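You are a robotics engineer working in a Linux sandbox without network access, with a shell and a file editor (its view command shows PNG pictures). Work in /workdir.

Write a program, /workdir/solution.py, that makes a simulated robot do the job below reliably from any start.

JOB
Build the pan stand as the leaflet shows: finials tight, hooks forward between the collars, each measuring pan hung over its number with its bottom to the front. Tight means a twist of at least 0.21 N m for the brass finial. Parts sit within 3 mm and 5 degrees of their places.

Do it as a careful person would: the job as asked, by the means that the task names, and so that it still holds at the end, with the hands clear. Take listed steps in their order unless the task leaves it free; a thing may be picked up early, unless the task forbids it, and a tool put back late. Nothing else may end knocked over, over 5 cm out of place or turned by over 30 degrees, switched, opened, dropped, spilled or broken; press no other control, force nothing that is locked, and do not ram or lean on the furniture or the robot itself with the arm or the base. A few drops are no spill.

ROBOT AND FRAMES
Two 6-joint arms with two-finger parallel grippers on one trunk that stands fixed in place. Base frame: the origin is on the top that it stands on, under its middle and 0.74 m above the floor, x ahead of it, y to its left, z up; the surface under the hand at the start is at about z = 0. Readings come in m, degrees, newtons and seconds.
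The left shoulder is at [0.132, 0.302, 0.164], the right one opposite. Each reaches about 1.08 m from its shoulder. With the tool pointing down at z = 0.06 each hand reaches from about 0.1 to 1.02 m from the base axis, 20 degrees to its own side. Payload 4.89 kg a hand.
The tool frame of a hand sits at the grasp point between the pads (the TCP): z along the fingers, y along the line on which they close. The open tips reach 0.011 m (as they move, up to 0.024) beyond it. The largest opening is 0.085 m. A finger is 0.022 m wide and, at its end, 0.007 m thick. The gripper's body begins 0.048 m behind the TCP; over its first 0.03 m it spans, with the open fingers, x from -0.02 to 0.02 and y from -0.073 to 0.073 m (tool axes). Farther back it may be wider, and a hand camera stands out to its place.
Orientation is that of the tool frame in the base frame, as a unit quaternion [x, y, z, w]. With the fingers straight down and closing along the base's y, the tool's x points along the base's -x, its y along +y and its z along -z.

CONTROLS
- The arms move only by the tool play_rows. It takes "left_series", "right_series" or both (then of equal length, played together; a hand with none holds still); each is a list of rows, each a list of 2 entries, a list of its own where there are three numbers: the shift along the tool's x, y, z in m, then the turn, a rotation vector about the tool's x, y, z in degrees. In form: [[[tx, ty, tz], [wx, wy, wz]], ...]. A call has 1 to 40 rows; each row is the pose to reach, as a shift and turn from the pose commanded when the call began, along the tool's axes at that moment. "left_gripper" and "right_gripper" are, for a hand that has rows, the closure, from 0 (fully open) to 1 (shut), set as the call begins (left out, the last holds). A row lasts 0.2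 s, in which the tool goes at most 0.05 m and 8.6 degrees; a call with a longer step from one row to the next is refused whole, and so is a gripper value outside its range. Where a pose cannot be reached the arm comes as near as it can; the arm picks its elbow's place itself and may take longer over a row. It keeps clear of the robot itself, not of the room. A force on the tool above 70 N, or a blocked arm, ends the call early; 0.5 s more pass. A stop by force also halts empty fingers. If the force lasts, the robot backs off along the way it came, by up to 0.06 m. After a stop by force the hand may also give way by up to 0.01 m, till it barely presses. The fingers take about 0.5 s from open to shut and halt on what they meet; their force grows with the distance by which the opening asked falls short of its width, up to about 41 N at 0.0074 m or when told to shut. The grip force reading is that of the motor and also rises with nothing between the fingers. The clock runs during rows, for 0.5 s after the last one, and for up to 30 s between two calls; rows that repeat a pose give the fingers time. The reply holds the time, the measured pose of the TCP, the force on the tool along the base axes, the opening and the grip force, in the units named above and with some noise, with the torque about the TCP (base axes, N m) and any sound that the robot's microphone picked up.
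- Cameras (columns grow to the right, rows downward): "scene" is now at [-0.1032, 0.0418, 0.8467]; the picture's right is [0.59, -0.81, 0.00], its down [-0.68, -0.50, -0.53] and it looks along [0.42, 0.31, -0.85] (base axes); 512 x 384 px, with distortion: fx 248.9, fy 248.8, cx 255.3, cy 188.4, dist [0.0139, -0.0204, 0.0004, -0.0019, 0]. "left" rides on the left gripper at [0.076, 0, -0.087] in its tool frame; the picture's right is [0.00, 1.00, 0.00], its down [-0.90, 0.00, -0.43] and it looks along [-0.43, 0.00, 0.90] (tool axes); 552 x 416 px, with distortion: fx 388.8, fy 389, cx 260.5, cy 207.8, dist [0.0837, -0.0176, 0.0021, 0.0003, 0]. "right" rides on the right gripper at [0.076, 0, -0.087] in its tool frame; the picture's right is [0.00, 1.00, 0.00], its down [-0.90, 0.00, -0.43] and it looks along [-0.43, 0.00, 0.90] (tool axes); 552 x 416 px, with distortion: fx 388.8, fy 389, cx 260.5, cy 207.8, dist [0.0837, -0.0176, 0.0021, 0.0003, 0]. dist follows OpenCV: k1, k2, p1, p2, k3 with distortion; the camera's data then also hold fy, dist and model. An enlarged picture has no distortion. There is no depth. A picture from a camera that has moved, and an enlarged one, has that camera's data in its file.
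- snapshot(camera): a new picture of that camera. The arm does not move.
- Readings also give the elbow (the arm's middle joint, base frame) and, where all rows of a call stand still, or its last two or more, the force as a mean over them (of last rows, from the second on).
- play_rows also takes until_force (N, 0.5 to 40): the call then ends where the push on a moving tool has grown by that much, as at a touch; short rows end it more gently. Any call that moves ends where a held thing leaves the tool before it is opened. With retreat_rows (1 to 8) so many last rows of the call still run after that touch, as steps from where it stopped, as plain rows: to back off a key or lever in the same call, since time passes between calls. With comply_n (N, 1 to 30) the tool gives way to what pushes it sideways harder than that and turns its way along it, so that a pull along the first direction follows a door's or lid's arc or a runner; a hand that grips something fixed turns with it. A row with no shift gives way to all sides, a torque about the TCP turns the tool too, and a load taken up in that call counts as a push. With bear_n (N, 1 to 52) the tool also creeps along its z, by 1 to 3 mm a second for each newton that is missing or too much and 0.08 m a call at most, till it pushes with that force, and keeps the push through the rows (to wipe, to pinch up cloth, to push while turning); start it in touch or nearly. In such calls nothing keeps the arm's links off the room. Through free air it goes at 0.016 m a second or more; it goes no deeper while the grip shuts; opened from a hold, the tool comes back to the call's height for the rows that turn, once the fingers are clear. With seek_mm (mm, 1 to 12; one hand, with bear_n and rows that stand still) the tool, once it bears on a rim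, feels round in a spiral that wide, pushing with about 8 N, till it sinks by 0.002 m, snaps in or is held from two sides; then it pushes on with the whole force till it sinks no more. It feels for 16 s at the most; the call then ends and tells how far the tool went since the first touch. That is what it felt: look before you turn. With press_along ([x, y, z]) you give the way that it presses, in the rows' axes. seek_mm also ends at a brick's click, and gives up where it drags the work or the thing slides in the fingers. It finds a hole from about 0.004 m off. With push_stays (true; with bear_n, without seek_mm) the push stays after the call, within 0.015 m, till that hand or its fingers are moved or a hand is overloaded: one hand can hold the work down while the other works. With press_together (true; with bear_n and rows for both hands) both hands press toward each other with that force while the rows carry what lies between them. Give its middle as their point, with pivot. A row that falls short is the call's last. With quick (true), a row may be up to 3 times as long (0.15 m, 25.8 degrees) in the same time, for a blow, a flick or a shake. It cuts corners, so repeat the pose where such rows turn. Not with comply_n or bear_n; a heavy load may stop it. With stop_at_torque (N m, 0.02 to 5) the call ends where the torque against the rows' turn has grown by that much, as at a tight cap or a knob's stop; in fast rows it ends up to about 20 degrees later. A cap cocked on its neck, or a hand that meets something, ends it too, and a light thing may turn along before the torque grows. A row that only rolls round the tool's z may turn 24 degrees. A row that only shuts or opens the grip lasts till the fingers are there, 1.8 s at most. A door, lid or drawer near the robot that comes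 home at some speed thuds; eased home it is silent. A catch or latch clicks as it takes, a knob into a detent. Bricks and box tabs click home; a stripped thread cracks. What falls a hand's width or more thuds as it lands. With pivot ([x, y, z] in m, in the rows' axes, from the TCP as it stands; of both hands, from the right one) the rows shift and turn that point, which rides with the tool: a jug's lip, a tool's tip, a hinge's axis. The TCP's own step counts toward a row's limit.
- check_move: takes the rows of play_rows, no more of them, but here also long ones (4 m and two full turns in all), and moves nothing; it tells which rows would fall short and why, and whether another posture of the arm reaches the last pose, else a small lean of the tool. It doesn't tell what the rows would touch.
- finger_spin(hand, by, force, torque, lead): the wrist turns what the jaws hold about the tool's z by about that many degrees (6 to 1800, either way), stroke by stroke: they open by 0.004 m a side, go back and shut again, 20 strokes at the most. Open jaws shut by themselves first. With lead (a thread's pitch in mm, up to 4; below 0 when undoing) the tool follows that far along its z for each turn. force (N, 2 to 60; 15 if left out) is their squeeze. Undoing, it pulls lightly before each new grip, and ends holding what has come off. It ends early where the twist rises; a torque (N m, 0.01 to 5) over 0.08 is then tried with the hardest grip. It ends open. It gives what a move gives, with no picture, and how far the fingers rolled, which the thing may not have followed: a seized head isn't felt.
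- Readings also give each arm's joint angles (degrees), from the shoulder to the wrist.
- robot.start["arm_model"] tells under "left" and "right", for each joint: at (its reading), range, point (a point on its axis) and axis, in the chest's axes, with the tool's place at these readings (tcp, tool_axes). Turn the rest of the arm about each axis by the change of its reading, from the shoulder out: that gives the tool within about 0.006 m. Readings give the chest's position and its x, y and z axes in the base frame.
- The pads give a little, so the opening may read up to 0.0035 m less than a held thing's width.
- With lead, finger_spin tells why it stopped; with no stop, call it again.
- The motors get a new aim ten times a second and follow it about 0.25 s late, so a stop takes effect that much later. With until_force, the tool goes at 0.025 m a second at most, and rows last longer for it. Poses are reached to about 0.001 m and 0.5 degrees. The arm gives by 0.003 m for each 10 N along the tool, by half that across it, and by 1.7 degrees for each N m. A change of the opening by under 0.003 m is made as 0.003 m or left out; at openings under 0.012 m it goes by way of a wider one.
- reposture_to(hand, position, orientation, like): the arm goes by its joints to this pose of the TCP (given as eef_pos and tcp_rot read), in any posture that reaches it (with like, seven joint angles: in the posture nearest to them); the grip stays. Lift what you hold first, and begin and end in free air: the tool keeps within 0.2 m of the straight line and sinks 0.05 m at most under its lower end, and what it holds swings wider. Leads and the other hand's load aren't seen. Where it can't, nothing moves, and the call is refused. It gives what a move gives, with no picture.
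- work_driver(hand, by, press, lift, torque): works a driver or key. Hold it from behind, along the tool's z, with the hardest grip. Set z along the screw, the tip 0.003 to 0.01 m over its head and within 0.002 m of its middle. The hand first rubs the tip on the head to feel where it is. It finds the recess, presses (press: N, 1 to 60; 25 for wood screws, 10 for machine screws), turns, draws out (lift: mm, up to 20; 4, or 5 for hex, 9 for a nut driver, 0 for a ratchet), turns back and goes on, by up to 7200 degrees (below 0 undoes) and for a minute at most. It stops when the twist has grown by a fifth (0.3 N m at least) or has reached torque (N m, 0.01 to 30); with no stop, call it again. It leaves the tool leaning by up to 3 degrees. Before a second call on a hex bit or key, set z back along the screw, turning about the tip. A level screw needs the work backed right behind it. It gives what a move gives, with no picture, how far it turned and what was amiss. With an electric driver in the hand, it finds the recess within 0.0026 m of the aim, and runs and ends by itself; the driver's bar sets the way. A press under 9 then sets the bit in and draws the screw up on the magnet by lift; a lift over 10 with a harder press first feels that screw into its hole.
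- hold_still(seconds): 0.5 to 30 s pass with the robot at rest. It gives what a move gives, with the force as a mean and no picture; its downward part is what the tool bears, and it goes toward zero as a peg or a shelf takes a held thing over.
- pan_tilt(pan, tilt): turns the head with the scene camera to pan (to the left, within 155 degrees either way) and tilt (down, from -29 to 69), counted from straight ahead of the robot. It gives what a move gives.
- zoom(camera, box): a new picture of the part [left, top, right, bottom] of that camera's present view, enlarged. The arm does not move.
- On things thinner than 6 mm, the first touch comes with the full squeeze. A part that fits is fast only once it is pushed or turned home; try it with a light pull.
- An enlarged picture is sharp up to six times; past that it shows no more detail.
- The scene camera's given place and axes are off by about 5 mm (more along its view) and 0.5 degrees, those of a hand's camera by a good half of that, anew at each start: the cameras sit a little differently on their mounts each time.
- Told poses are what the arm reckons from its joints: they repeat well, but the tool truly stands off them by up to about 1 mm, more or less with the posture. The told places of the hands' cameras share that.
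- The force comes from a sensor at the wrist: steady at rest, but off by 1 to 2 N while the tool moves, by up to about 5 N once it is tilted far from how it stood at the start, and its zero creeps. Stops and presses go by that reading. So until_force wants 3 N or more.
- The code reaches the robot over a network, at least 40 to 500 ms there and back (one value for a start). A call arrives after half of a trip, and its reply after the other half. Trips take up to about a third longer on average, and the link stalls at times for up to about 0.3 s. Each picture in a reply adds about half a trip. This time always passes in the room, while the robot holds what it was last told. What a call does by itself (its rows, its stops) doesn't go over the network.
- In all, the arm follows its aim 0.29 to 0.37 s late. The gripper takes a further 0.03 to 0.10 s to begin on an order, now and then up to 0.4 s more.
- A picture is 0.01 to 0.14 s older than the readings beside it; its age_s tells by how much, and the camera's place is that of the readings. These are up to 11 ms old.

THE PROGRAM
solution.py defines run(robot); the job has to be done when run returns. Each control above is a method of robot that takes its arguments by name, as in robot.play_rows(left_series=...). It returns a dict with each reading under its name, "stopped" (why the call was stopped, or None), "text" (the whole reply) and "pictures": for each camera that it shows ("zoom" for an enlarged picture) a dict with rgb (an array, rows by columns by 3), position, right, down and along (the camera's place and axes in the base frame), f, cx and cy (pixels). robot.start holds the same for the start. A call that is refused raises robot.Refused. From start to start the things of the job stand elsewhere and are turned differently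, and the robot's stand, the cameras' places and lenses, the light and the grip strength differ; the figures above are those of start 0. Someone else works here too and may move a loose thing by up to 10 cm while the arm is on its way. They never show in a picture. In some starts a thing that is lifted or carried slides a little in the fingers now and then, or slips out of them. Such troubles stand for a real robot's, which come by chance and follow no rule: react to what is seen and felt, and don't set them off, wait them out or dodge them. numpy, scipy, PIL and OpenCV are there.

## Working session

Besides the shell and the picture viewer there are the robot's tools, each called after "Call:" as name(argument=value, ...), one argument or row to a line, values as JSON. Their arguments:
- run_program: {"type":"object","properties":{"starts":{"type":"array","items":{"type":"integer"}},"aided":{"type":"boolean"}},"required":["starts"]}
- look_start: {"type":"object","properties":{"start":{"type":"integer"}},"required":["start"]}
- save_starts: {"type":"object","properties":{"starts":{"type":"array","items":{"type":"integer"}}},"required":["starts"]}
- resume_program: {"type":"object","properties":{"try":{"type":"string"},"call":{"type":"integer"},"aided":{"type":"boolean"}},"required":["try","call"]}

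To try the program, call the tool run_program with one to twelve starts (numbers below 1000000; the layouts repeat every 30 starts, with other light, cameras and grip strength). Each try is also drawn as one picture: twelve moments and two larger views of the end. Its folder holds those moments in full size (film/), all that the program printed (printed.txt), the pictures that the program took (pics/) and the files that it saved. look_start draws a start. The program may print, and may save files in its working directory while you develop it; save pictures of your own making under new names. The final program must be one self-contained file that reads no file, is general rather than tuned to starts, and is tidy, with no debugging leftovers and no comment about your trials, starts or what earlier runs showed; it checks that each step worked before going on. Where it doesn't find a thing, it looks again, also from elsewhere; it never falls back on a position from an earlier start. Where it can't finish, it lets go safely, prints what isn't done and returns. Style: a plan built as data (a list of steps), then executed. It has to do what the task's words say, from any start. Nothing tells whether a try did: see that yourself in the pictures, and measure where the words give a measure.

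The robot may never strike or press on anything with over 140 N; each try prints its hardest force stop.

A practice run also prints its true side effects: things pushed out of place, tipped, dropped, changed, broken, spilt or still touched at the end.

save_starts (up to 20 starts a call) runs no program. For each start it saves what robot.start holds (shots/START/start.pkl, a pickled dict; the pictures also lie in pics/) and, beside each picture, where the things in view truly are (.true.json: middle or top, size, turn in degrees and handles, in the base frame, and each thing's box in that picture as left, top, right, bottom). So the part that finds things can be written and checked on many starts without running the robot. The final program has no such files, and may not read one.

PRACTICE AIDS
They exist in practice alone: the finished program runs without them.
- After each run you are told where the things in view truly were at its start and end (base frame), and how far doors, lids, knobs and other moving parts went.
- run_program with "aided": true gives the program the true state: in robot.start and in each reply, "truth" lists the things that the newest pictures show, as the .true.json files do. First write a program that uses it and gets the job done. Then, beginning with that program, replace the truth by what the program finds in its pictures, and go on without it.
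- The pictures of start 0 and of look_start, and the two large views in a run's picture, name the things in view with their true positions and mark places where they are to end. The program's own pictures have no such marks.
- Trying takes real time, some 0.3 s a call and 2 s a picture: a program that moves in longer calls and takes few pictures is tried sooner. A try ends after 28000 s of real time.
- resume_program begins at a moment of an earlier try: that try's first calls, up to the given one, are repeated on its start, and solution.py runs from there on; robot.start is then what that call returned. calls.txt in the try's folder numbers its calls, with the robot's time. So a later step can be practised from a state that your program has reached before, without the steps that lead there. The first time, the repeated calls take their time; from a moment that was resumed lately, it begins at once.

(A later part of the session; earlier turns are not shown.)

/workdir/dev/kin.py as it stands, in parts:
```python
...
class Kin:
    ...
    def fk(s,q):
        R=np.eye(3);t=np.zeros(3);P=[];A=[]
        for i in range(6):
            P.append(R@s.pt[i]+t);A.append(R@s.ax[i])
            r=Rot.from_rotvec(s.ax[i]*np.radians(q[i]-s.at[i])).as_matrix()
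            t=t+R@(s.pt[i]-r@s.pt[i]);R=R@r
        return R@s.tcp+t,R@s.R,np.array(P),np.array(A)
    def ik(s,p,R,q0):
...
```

Call:
run_program(
  starts=[0],
  aided=true,
)

```text
start 0: the program ran to its end; ended at 14 s after 8 calls; force stops 0; side effects: none; picture: runs/005_start0/film.png
truly, at the start (base frame, m): limestone foot middle [0.297, 0.41, 0.024], turned 93.0 degrees; square brass post middle [0.299, 0.012, 0.123], turned 91.0 degrees; square brass post middle [0.297, 0.112, 0.123], turned 91.0 degrees; collared brass rail middle [0.488, 0.47, 0.027], turned -92.0 degrees; saddle hook middle [0.414, -0.008, 0.049], turned 91.0 degrees; saddle hook middle [0.413, 0.04, 0.049], turned 91.0 degrees; saddle hook middle [0.412, 0.088, 0.049], turned 91.0 degrees; saddle hook middle [0.411, 0.136, 0.049], turned 91.0 degrees; large measuring pan middle [0.456, 0.7, 0.029], turned -90.0 degrees; brass finial middle [0.494, 0.015, 0.027], turned 91.0 degrees; brass finial middle [0.511, 0.099, 0.027], turned 2.0 degrees; rail board middle [0.474, 0.425, 0.009], turned 86.0 degrees; hook board middle [0.398, 0.063, 0.037], turned 91.0 degrees; pan board middle [0.375, 0.75, 0.006], turned 90.0 degrees
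truly, at the end (base frame, m): limestone foot middle [0.297, 0.41, 0.024], turned 93.0 degrees; square brass post middle [0.299, 0.012, 0.123], turned 91.0 degrees; square brass post middle [0.297, 0.112, 0.123], turned 91.0 degrees; collared brass rail middle [0.488, 0.47, 0.027], turned -92.0 degrees; saddle hook middle [0.414, -0.008, 0.049], turned 91.0 degrees; saddle hook middle [0.413, 0.04, 0.049], turned 91.0 degrees; saddle hook middle [0.412, 0.088, 0.049], turned 91.0 degrees; saddle hook middle [0.411, 0.136, 0.049], turned 91.0 degrees; tiny measuring pan middle [0.298, 0.7, 0.024], turned -90.0 degrees; medium measuring pan middle [0.298, 0.8, 0.028], turned -90.0 degrees; brass finial middle [0.494, 0.015, 0.027], turned 91.0 degrees; brass finial middle [0.511, 0.099, 0.027], turned 2.0 degrees; pan board middle [0.375, 0.75, 0.006], turned 90.0 degrees; pan stand leaflet middle [0.046, 0.791, 0.133], turned 89.0 degrees; hook board middle [0.398, 0.063, 0.037], turned 91.0 degrees; teal t-shirt middle [0.255, 1.048, 0.022], its own corners (two of the hem, then the upper outer ends) [[0.232, 1.099, 0.003], [0.261, 1.044, 0.002], [0.193, 1.016, 0.001], [0.37, 1.092, 0.001]], the middle of its top edge [0.29, 1.003, 0.002], 22% lying open
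go [0.42 0.65 0.3 ] None [0.4196, 0.6501, 0.3002] [-50.9, -11.5, 0.0, 107.1, 95.6, 90.0, -51.0] []
go [0.42 0.75 0.28] None [0.4198, 0.7501, 0.2801] [-58.4, -2.3, 0.0, 102.1, 99.9, 90.0, 31.9] []
go [0.36 0.78 0.25] None [0.36, 0.7803, 0.2502] [-66.9, -4.0, 0.0, 108.1, 103.7, 89.9, 103.0] []
go [0.3  0.79 0.2 ] None [0.3001, 0.7905, 0.2001] [-58.9, 7.6, 0.0, 105.4, 93.5, 119.7, 126.2] []
taken
1.60 times; it has an f, cx and cy of its own
go [0.3  0.79 0.25] None [0.3002, 0.7896, 0.2499] [-66.9, -2.7, 0.0, 106.6, 97.6, 103.9, 114.0] []
```

```bash
cd /workdir; ls runs/005_start0/pics; python3 -c "
from PIL import Image; import glob
f=sorted(glob.glob('runs/005_start0/pics/*.png'))[3:]
ims=[Image.open(x) for x in f]; print([i.size for i in ims])
W=sum(i.size[0] for i in ims); o=Image.new('RGB',(W,max(i.size[1] for i in ims))); x=0
for i in ims: o.paste(i,(x,0)); x+=i.size[0]
o.save('/tmp/a.png')"
```

```text
000_left.json
000_left.png
000_right.json
000_right.png
000_scene.json
000_scene.png
007_left.json
007_left.png
008_zoom.json
008_zoom.png
010_left.json
010_left.png
[(552, 416), (552, 417), (552, 416)]
```

View /tmp/a.png

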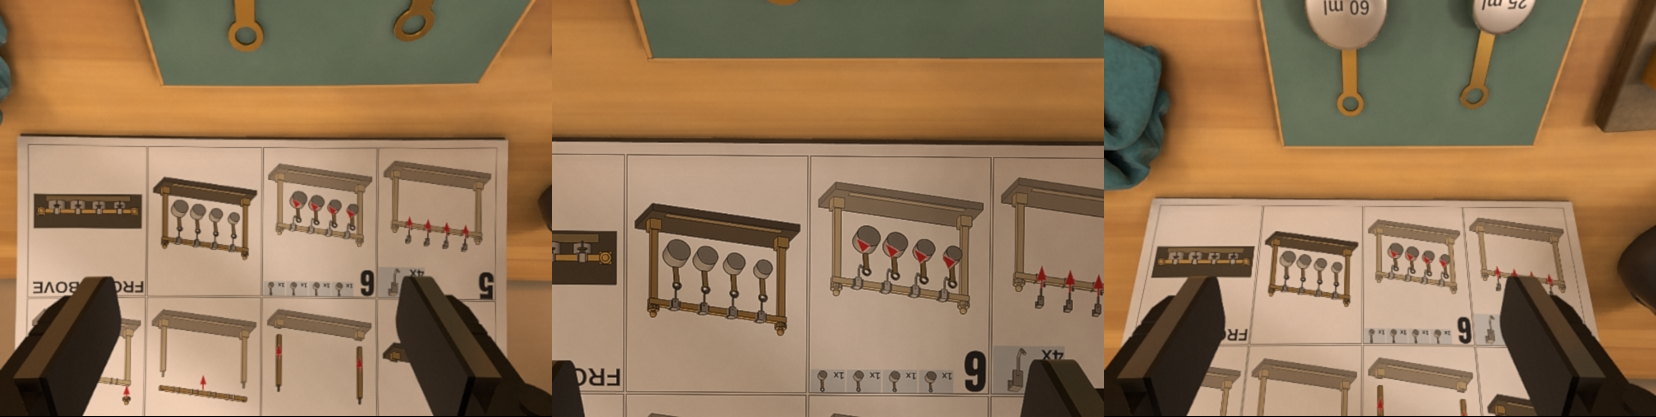

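View /workdir/runs/005_start0/film.png

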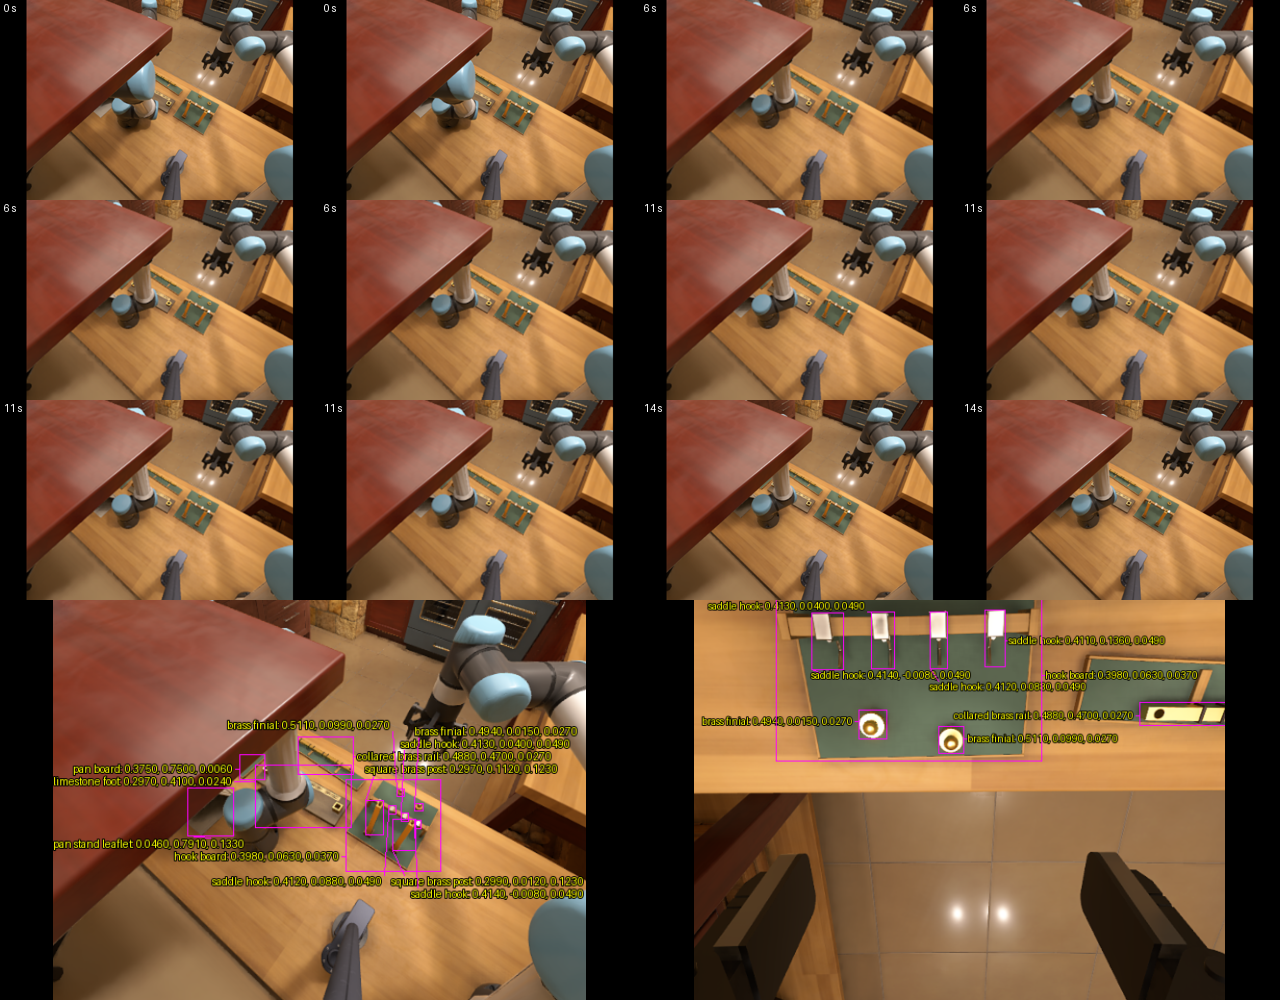

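```bash
cd /workdir; cat > dev/base1.py <<'E'
import numpy as np, pickle
from scipy.spatial.transform import Rotation as Rot, Slerp
def down(yaw=0,pitch=0,roll=0):
    return Rot.from_euler('z',yaw,degrees=True).as_matrix()@np.diag([-1.,1,-1])@Rot.from_euler('YX',[pitch,roll],degrees=True).as_matrix()
LOG=[]
def proj(c,P):
    d=np.array(P)-c['position'];z=d@c['along']
    return np.array([c['cx']+c['f']*(d@c['right'])/z,c['cy']+c['f']*(d@c['down'])/z]),z
class H:
    def __init__(s,robot,side):
        s.r=robot;s.side=side;s.last=robot.start
    def pose(s):
        return np.array(s.last[s.side+'_eef_pos']),Rot.from_quat(s.last[s.side+'_tcp_rot']).as_matrix()
    def go(s,p,R,**kw):
        p0,R0=s.pose();p=np.array(p,float)
        d=R0.T@(p-p0);w=Rot.from_matrix(R0.T@R).as_rotvec(degrees=True)
        n=int(max(1,np.ceil(np.linalg.norm(d)/0.035),np.ceil(np.linalg.norm(w)/8)))
        rows=[[list(d*k/n),list(w*k/n)] for k in range(1,n+1)]
        rows+=[rows[-1]]*2
        s.last=s.r.play_rows(**{s.side+'_series':rows},**kw)
        print('go',p,s.last['stopped'],s.last[s.side+'_eef_pos'],s.last[s.side+'_joint angles'])
        return s.last
    def snap(s,tag=''):
        r=s.r.snapshot(camera=s.side);r['tag']=tag;LOG.append(r);s.cam=r['pictures'][s.side];return r
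    def zoom(s,P,half,tag=''):
        u,z=proj(s.cam,P);h=half/z*s.cam['f']
        w=h*552/416
        box=[u[0]-w,u[1]-h,u[0]+w,u[1]+h]
        box=[int(max(0,box[0])),int(max(0,box[1])),int(min(552,box[2])),int(min(416,box[3]))]
        try:
            r=s.r.zoom(camera=s.side,box=box);r['tag']=tag;LOG.append(r);return r
        except s.r.Refused as e: print('refused',tag,box,e)
    def look(s,P,dist,yaw,pitch):
        R=down(yaw,pitch)
        ray=R@np.array([-0.25,0,0.968])
        cam=np.array(P)-dist*ray
        return s.go(cam-R@np.array([0.076,0,-0.087]),R)
E
cat dev/base1.py > solution.py; cat >> solution.py <<'E'
def run(robot):
    L=H(robot,'left');Rr=H(robot,'right')
    Rr.go([0.45,-0.3,0.35],down())
    L.go([0.42,0.65,0.3],down())
    L.go([0.42,0.75,0.28],down(90))
    L.go([0.36,0.78,0.25],down(170))
    L.go([0.30,0.79,0.26],down(180,-60))
    L.snap('leaflet')
    for y in [0.69,0.89]:
        L.zoom([0.005,y,0.2],0.08,'leaflet')
    L.go([0.30,0.79,0.2],down(180,-45))
    L.snap('leaflet')
    for y in [0.69,0.89]:
        L.zoom([0.09,y,0.07],0.08,'leaflet')
    L.go([0.42,0.75,0.28],down(170))
    # pans seen from the front
    L.look([0.44,0.7,0.03],0.2,170,-20);L.snap('panfront');L.zoom([0.44,0.7,0.03],0.06,'panfront')
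    L.look([0.44,0.7,0.03],0.2,90,-35);L.snap('panside');L.zoom([0.44,0.7,0.03],0.055,'panside')
    L.look([0.44,0.7,0.03],0.2,0,14);L.snap('pantop');L.zoom([0.44,0.7,0.03],0.07,'pantop')
    L.look([0.376,0.75,0.03],0.36,0,14);L.snap('pans')
    L.look([0.488,0.47,0.03],0.33,0,14);L.snap('rail');L.zoom([0.488,0.58,0.03],0.06,'rail')
    L.look([0.297,0.41,0.03],0.36,0,14);L.snap('foot');L.zoom([0.29,0.56,0.03],0.04,'foot')
    L.go([0.35,0.3,0.33],down())
    L.look([0.3,0.112,0.23],0.2,0,14);L.snap('posttop');L.zoom([0.297,0.112,0.23],0.025,'posttop')
    L.go([0.45,0.3,0.33],down(90))
    L.go([0.55,0.1,0.33],down(140,-20))
    L.look([0.3,0.1,0.21],0.22,140,-55);L.snap('postside');L.zoom([0.297,0.112,0.21],0.03,'postside')
    L.look([0.43,0.09,0.05],0.22,140,-35);L.snap('hooks');L.zoom([0.412,0.088,0.05],0.04,'hooks');L.zoom([0.297,0.112,0.03],0.04,'postfoot')
    L.look([0.50,0.06,0.03],0.2,140,-35);L.snap('fin');L.zoom([0.511,0.099,0.03],0.03,'fin')
    L.go([0.55,0.06,0.2],down(90))
    L.look([0.414,-0.008,0.05],0.2,90,-40);L.snap('hookside');L.zoom([0.414,-0.008,0.05],0.04,'hookside')
    pickle.dump(LOG,open('log.pkl','wb'))
E
sed -i "s/L.go(\[0.55,0.06,0.2\],down(90))/L.go([0.55,-0.1,0.2],down(90))/" solution.py
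python3 - <<'E'
import sys; sys.path.insert(0,'/workdir/dev')
from kin import *
np.set_printoptions(precision=3,suppress=True,linewidth=200)
d=pickle.load(open('/workdir/shots/0/start.pkl','rb'))
K=Kin(d,'left')
def look(P,dist,yaw,pitch):
    R=down(yaw,pitch)
    ray=R@np.array([-0.25,0,0.968])
    cam=np.array(P)-dist*ray
    p=cam-R@np.array([0.076,0,-0.087])
    q=K.ik(p,R,np.r_[K.at[:5],K.at[5]+yaw])
    print(P,'cam',cam,'tcp',p,'ray',ray,q, None if q is None else K.fk(q)[2][3:].ravel())
look([0.44,0.7,0.03],0.2,170,-20)
look([0.44,0.7,0.03],0.2,90,-35)
look([0.44,0.7,0.03],0.2,0,14)
look([0.297,0.41,0.03],0.36,0,14)
look([0.3,0.112,0.23],0.2,0,14)
look([0.3,0.1,0.21],0.22,140,-55)
look([0.43,0.09,0.05],0.22,140,-35)
look([0.50,0.06,0.03],0.2,140,-35)
look([0.414,-0.008,0.05],0.2,90,-40)
E
```

```text
[0.44, 0.7, 0.03] cam [0.551 0.68  0.195] tcp [0.452 0.698 0.139] ray [-0.557  0.098 -0.824] [-43.431  11.64  107.786 107.189 105.948 128.286] [0.375 0.709 0.388 0.462 0.616 0.388 0.5   0.689 0.273]
[0.44, 0.7, 0.03] cam [0.44  0.548 0.16 ] tcp [0.44  0.66  0.132] ray [ 0.    0.76 -0.65] [-34.858   2.559 136.3   160.669 118.08   49.624] [0.291 0.573 0.293 0.364 0.468 0.293 0.44  0.579 0.249]
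[0.44, 0.7, 0.03] cam [0.438 0.7   0.23 ] tcp [0.491 0.7   0.127] ray [ 0.008  0.    -1.   ] [-43.512  14.903 104.92  109.572  99.592 -42.654] [0.391 0.724 0.38  0.478 0.632 0.38  0.525 0.7   0.265]
[0.297, 0.41, 0.03] cam [0.294 0.41  0.39 ] tcp [0.347 0.41  0.287] ray [ 0.008  0.    -1.   ] [-21.174 -23.726 114.975  78.159  95.017 -20.602] [0.269 0.493 0.545 0.314 0.375 0.545 0.381 0.41  0.425]
[0.3, 0.112, 0.23] cam [0.298 0.112 0.43 ] tcp [0.351 0.112 0.327] ray [ 0.008  0.    -1.   ] [24.664 -5.849 96.255 77.636 84.21  24.011] [0.374 0.268 0.584 0.321 0.153 0.584 0.385 0.112 0.465]
[0.3, 0.1, 0.21] cam [ 0.458 -0.032  0.287] tcp [0.37  0.041 0.299] ray [-0.717  0.602 -0.35 ] [ 36.338  31.537  59.366  35.955  93.004 177.895] [ 0.551  0.05   0.52   0.475 -0.052  0.52   0.459 -0.033  0.381]
[0.43, 0.09, 0.05] cam [ 0.558 -0.017  0.193] tcp [0.472 0.055 0.165] ray [-0.582  0.489 -0.65 ] [ 30.035  30.78   75.354  71.539  95.701 171.807] [0.571 0.117 0.42  0.507 0.007 0.42  0.535 0.002 0.282]
[0.5, 0.06, 0.03] cam [ 0.616 -0.038  0.16 ] tcp [0.531 0.034 0.132] ray [-0.582  0.489 -0.65 ] [ 29.125  40.146  64.901  70.531  96.218 171.053] [ 0.627  0.096  0.387  0.565 -0.015  0.387  0.593 -0.018  0.249]
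[0.414, -0.008, 0.05] cam [ 0.414 -0.171  0.166] tcp [ 0.414 -0.057  0.148] ray [ 0.     0.814 -0.581] [ 50.091  36.665  70.709  74.604 114.36  147.35 ] [ 0.458 -0.066  0.388  0.36  -0.148  0.388  0.414 -0.148  0.257]
```

Call:
run_program(
  starts=[0],
  aided=true,
)

```text
start 0: the program ran to its end; ended at 75 s after 50 calls; force stops 0; side effects: none; picture: runs/006_start0/film.png
truly, at the start (base frame, m): limestone foot middle [0.297, 0.41, 0.024], turned 93.0 degrees; square brass post middle [0.299, 0.012, 0.123], turned 91.0 degrees; square brass post middle [0.297, 0.112, 0.123], turned 91.0 degrees; collared brass rail middle [0.488, 0.47, 0.027], turned -92.0 degrees; saddle hook middle [0.414, -0.008, 0.049], turned 91.0 degrees; saddle hook middle [0.413, 0.04, 0.049], turned 91.0 degrees; saddle hook middle [0.412, 0.088, 0.049], turned 91.0 degrees; saddle hook middle [0.411, 0.136, 0.049], turned 91.0 degrees; large measuring pan middle [0.456, 0.7, 0.029], turned -90.0 degrees; brass finial middle [0.494, 0.015, 0.027], turned 91.0 degrees; brass finial middle [0.511, 0.099, 0.027], turned 2.0 degrees; rail board middle [0.474, 0.425, 0.009], turned 86.0 degrees; hook board middle [0.398, 0.063, 0.037], turned 91.0 degrees; pan board middle [0.375, 0.75, 0.006], turned 90.0 degrees
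truly, at the end (base frame, m): limestone foot middle [0.297, 0.41, 0.024], turned 93.0 degrees; square brass post middle [0.299, 0.012, 0.123], turned 91.0 degrees; square brass post middle [0.297, 0.112, 0.123], turned 91.0 degrees; collared brass rail middle [0.488, 0.47, 0.027], turned -92.0 degrees; saddle hook middle [0.414, -0.008, 0.049], turned 91.0 degrees; saddle hook middle [0.413, 0.04, 0.049], turned 91.0 degrees; saddle hook middle [0.412, 0.088, 0.049], turned 91.0 degrees; saddle hook middle [0.411, 0.136, 0.049], turned 91.0 degrees; tiny measuring pan middle [0.298, 0.7, 0.024], turned -90.0 degrees; small measuring pan middle [0.456, 0.8, 0.026], turned -90.0 degrees; medium measuring pan middle [0.298, 0.8, 0.028], turned -90.0 degrees; large measuring pan middle [0.456, 0.7, 0.029], turned -90.0 degrees; brass finial middle [0.494, 0.015, 0.027], turned 91.0 degrees; brass finial middle [0.511, 0.099, 0.027], turned 2.0 degrees; hook board middle [0.398, 0.063, 0.037], turned 91.0 degrees
go [ 0.45 -0.3   0.35] None [0.4502, -0.2995, 0.3505] [-2.0, -14.4, 0.0, 102.0, 87.5, 90.0, -2.0]
go [0.42 0.65 0.3 ] None [0.4195, 0.65, 0.3003] [-50.9, -11.5, 0.0, 107.1, 95.6, 90.0, -51.0]
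go [0.42 0.75 0.28] None [0.4196, 0.7501, 0.2797] [-58.5, -2.4, 0.0, 102.3, 100.1, 89.9, 31.7]
go [0.36 0.78 0.25] None [0.36, 0.7797, 0.2505] [-66.9, -4.3, 0.0, 108.3, 104.1, 89.9, 102.9]
go [0.3  0.79 0.26] None [0.3001, 0.7902, 0.2603] [-52.7, 17.2, 0.0, 90.1, 60.4, 133.6, 147.3]
go [0.3  0.79 0.2 ] None [0.3003, 0.7891, 0.2] [-55.8, 12.4, 0.0, 101.6, 84.7, 126.0, 133.6]
go [0.42 0.75 0.28] None [0.4197, 0.7513, 0.2799] [-58.6, -2.1, 0.0, 101.8, 99.6, 90.0, 111.7]
go [0.45184462 0.69791147 0.13906376] None [0.4517, 0.6982, 0.1392] [-43.5, 11.4, 0.0, 108.0, 107.6, 105.8, 128.1]
go [0.44       0.66015471 0.1322346 ] None [0.44, 0.6596, 0.1328] [-34.7, 2.5, 0.0, 136.3, 160.7, 118.3, 49.6]
go [0.49101656 0.7        0.12714356] None [0.4914, 0.7007, 0.1267] [-43.6, 15.1, 0.0, 104.6, 109.3, 99.5, -42.7]
go [0.4256736  0.75       0.28709983] None [0.4257, 0.7486, 0.287] [-52.1, 4.3, 0.0, 93.2, 88.9, 101.2, -51.2]
go [0.5379254  0.47       0.25710803] None [0.5372, 0.4696, 0.2583] [-19.7, 5.1, 0.0, 95.4, 87.5, 94.7, -19.1]
go [0.3466736  0.41       0.28709983] None [0.3465, 0.4115, 0.2863] [-21.5, -23.7, 0.0, 115.1, 78.3, 95.0, -21.3]
go [0.35 0.3  0.33] None [0.35, 0.3005, 0.3305] [-2.9, -29.1, 0.0, 113.7, 84.5, 89.9, -3.0]
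go [0.35101656 0.112      0.32714356] None [0.3521, 0.1111, 0.3267] [24.8, -5.7, 0.0, 96.2, 77.9, 84.3, 24.5]
go [0.45 0.3  0.33] None [0.4495, 0.3003, 0.3293] [-2.1, -14.6, 0.0, 105.2, 90.6, 90.0, 87.8]
go [0.55 0.1  0.33] None [0.5505, 0.1005, 0.3298] [22.3, 23.6, 0.0, 61.1, 65.3, 95.8, 163.4]
go [0.36981368 0.04141937 0.29944988] None [0.3916, 0.0495, 0.3029] [34.5, 30.4, 0.0, 59.3, 38.9, 94.0, 175.2]
go [0.4721673  0.05461744 0.1652255 ] None [0.4716, 0.0549, 0.1655] [30.0, 30.8, 0.0, 75.3, 71.2, 95.6, 171.8]
go [0.53052327 0.03438794 0.1322346 ] None [0.5314, 0.0343, 0.1319] [29.1, 40.0, 0.0, 65.1, 71.0, 96.3, 171.2]
go [ 0.55 -0.1   0.2 ] None [0.55, -0.0999, 0.2004] [35.9, 31.0, 0.0, 71.7, 102.8, 90.1, 125.8]
go [ 0.414      -0.056604    0.14837282] None [0.4668, -0.0736, 0.1689] [44.8, 33.1, 0.0, 71.7, 87.2, 106.9, 137.5]
```

```bash
cd /workdir; cat > dev/mont.py <<'E'
import pickle,sys,numpy as np,cv2
from PIL import Image
def mont(ims,cols,out,labels=None,scale=1.0):
    h=max(i.shape[0] for i in ims);w=max(i.shape[1] for i in ims)
    rows=-(-len(ims)//cols);o=np.zeros((rows*h,cols*w,3),np.uint8)
    for k,i in enumerate(ims):
        i=np.ascontiguousarray(i)
        if i.ndim==2:i=np.dstack([i]*3)
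        if labels: i=i.copy();cv2.putText(i,str(labels[k]),(4,16),0,0.55,(0,255,255),2)
        o[k//cols*h:k//cols*h+i.shape[0],k%cols*w:k%cols*w+i.shape[1]]=i
    if scale!=1:o=cv2.resize(o,None,fx=scale,fy=scale,interpolation=cv2.INTER_AREA)
    Image.fromarray(o).save(out)
E
python3 - <<'E'
import sys;sys.path.insert(0,'dev')
from mont import *
L=pickle.load(open('runs/006_start0/log.pkl','rb'))
P=[(r['tag'],list(r['pictures'].values())[0]) for r in L]
mont([p['rgb'][::-1,::-1] for t,p in P if t=='leaflet'],3,'/tmp/a.png')
Q=[(t,p) for t,p in P if t!='leaflet']
mont([p['rgb'] for t,p in Q[:12]],4,'/tmp/b.png',[t for t,p in Q[:12]],0.9)
mont([p['rgb'] for t,p in Q[12:]],4,'/tmp/c.png',[t for t,p in Q[12:]],0.9)
print([(t,p['rgb'].shape) for t,p in P])
print({k:v for k,v in P[1][1].items() if k!='rgb'})
E
```

```text
[('leaflet', (416, 552, 3)), ('leaflet', (417, 552, 3)), ('leaflet', (417, 552, 3)), ('leaflet', (416, 552, 3)), ('leaflet', (417, 552, 3)), ('leaflet', (417, 552, 3)), ('panfront', (416, 552, 3)), ('panfront', (417, 552, 3)), ('panside', (416, 552, 3)), ('panside', (417, 552, 3)), ('pantop', (416, 552, 3)), ('pantop', (417, 552, 3)), ('pans', (416, 552, 3)), ('rail', (416, 552, 3)), ('rail', (417, 552, 3)), ('foot', (416, 552, 3)), ('foot', (417, 552, 3)), ('posttop', (416, 552, 3)), ('posttop', (417, 552, 3)), ('postside', (416, 552, 3)), ('postside', (417, 552, 3)), ('hooks', (416, 552, 3)), ('hooks', (417, 552, 3)), ('postfoot', (417, 552, 3)), ('fin', (416, 552, 3)), ('fin', (417, 552, 3)), ('hookside', (416, 552, 3)), ('hookside', (417, 552, 3))]
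{'position': array([0.4128, 0.7888, 0.2385]), 'right': array([ 6.6e-03, -1.0e+00, -5.0e-04]), 'down': array([-0.0727, -0.001 ,  0.9974]), 'along': array([-0.9973, -0.0066, -0.0727]), 'f': 1071.3, 'cx': 30.0, 'cy': 232.8, 'age_s': 0.053}
```

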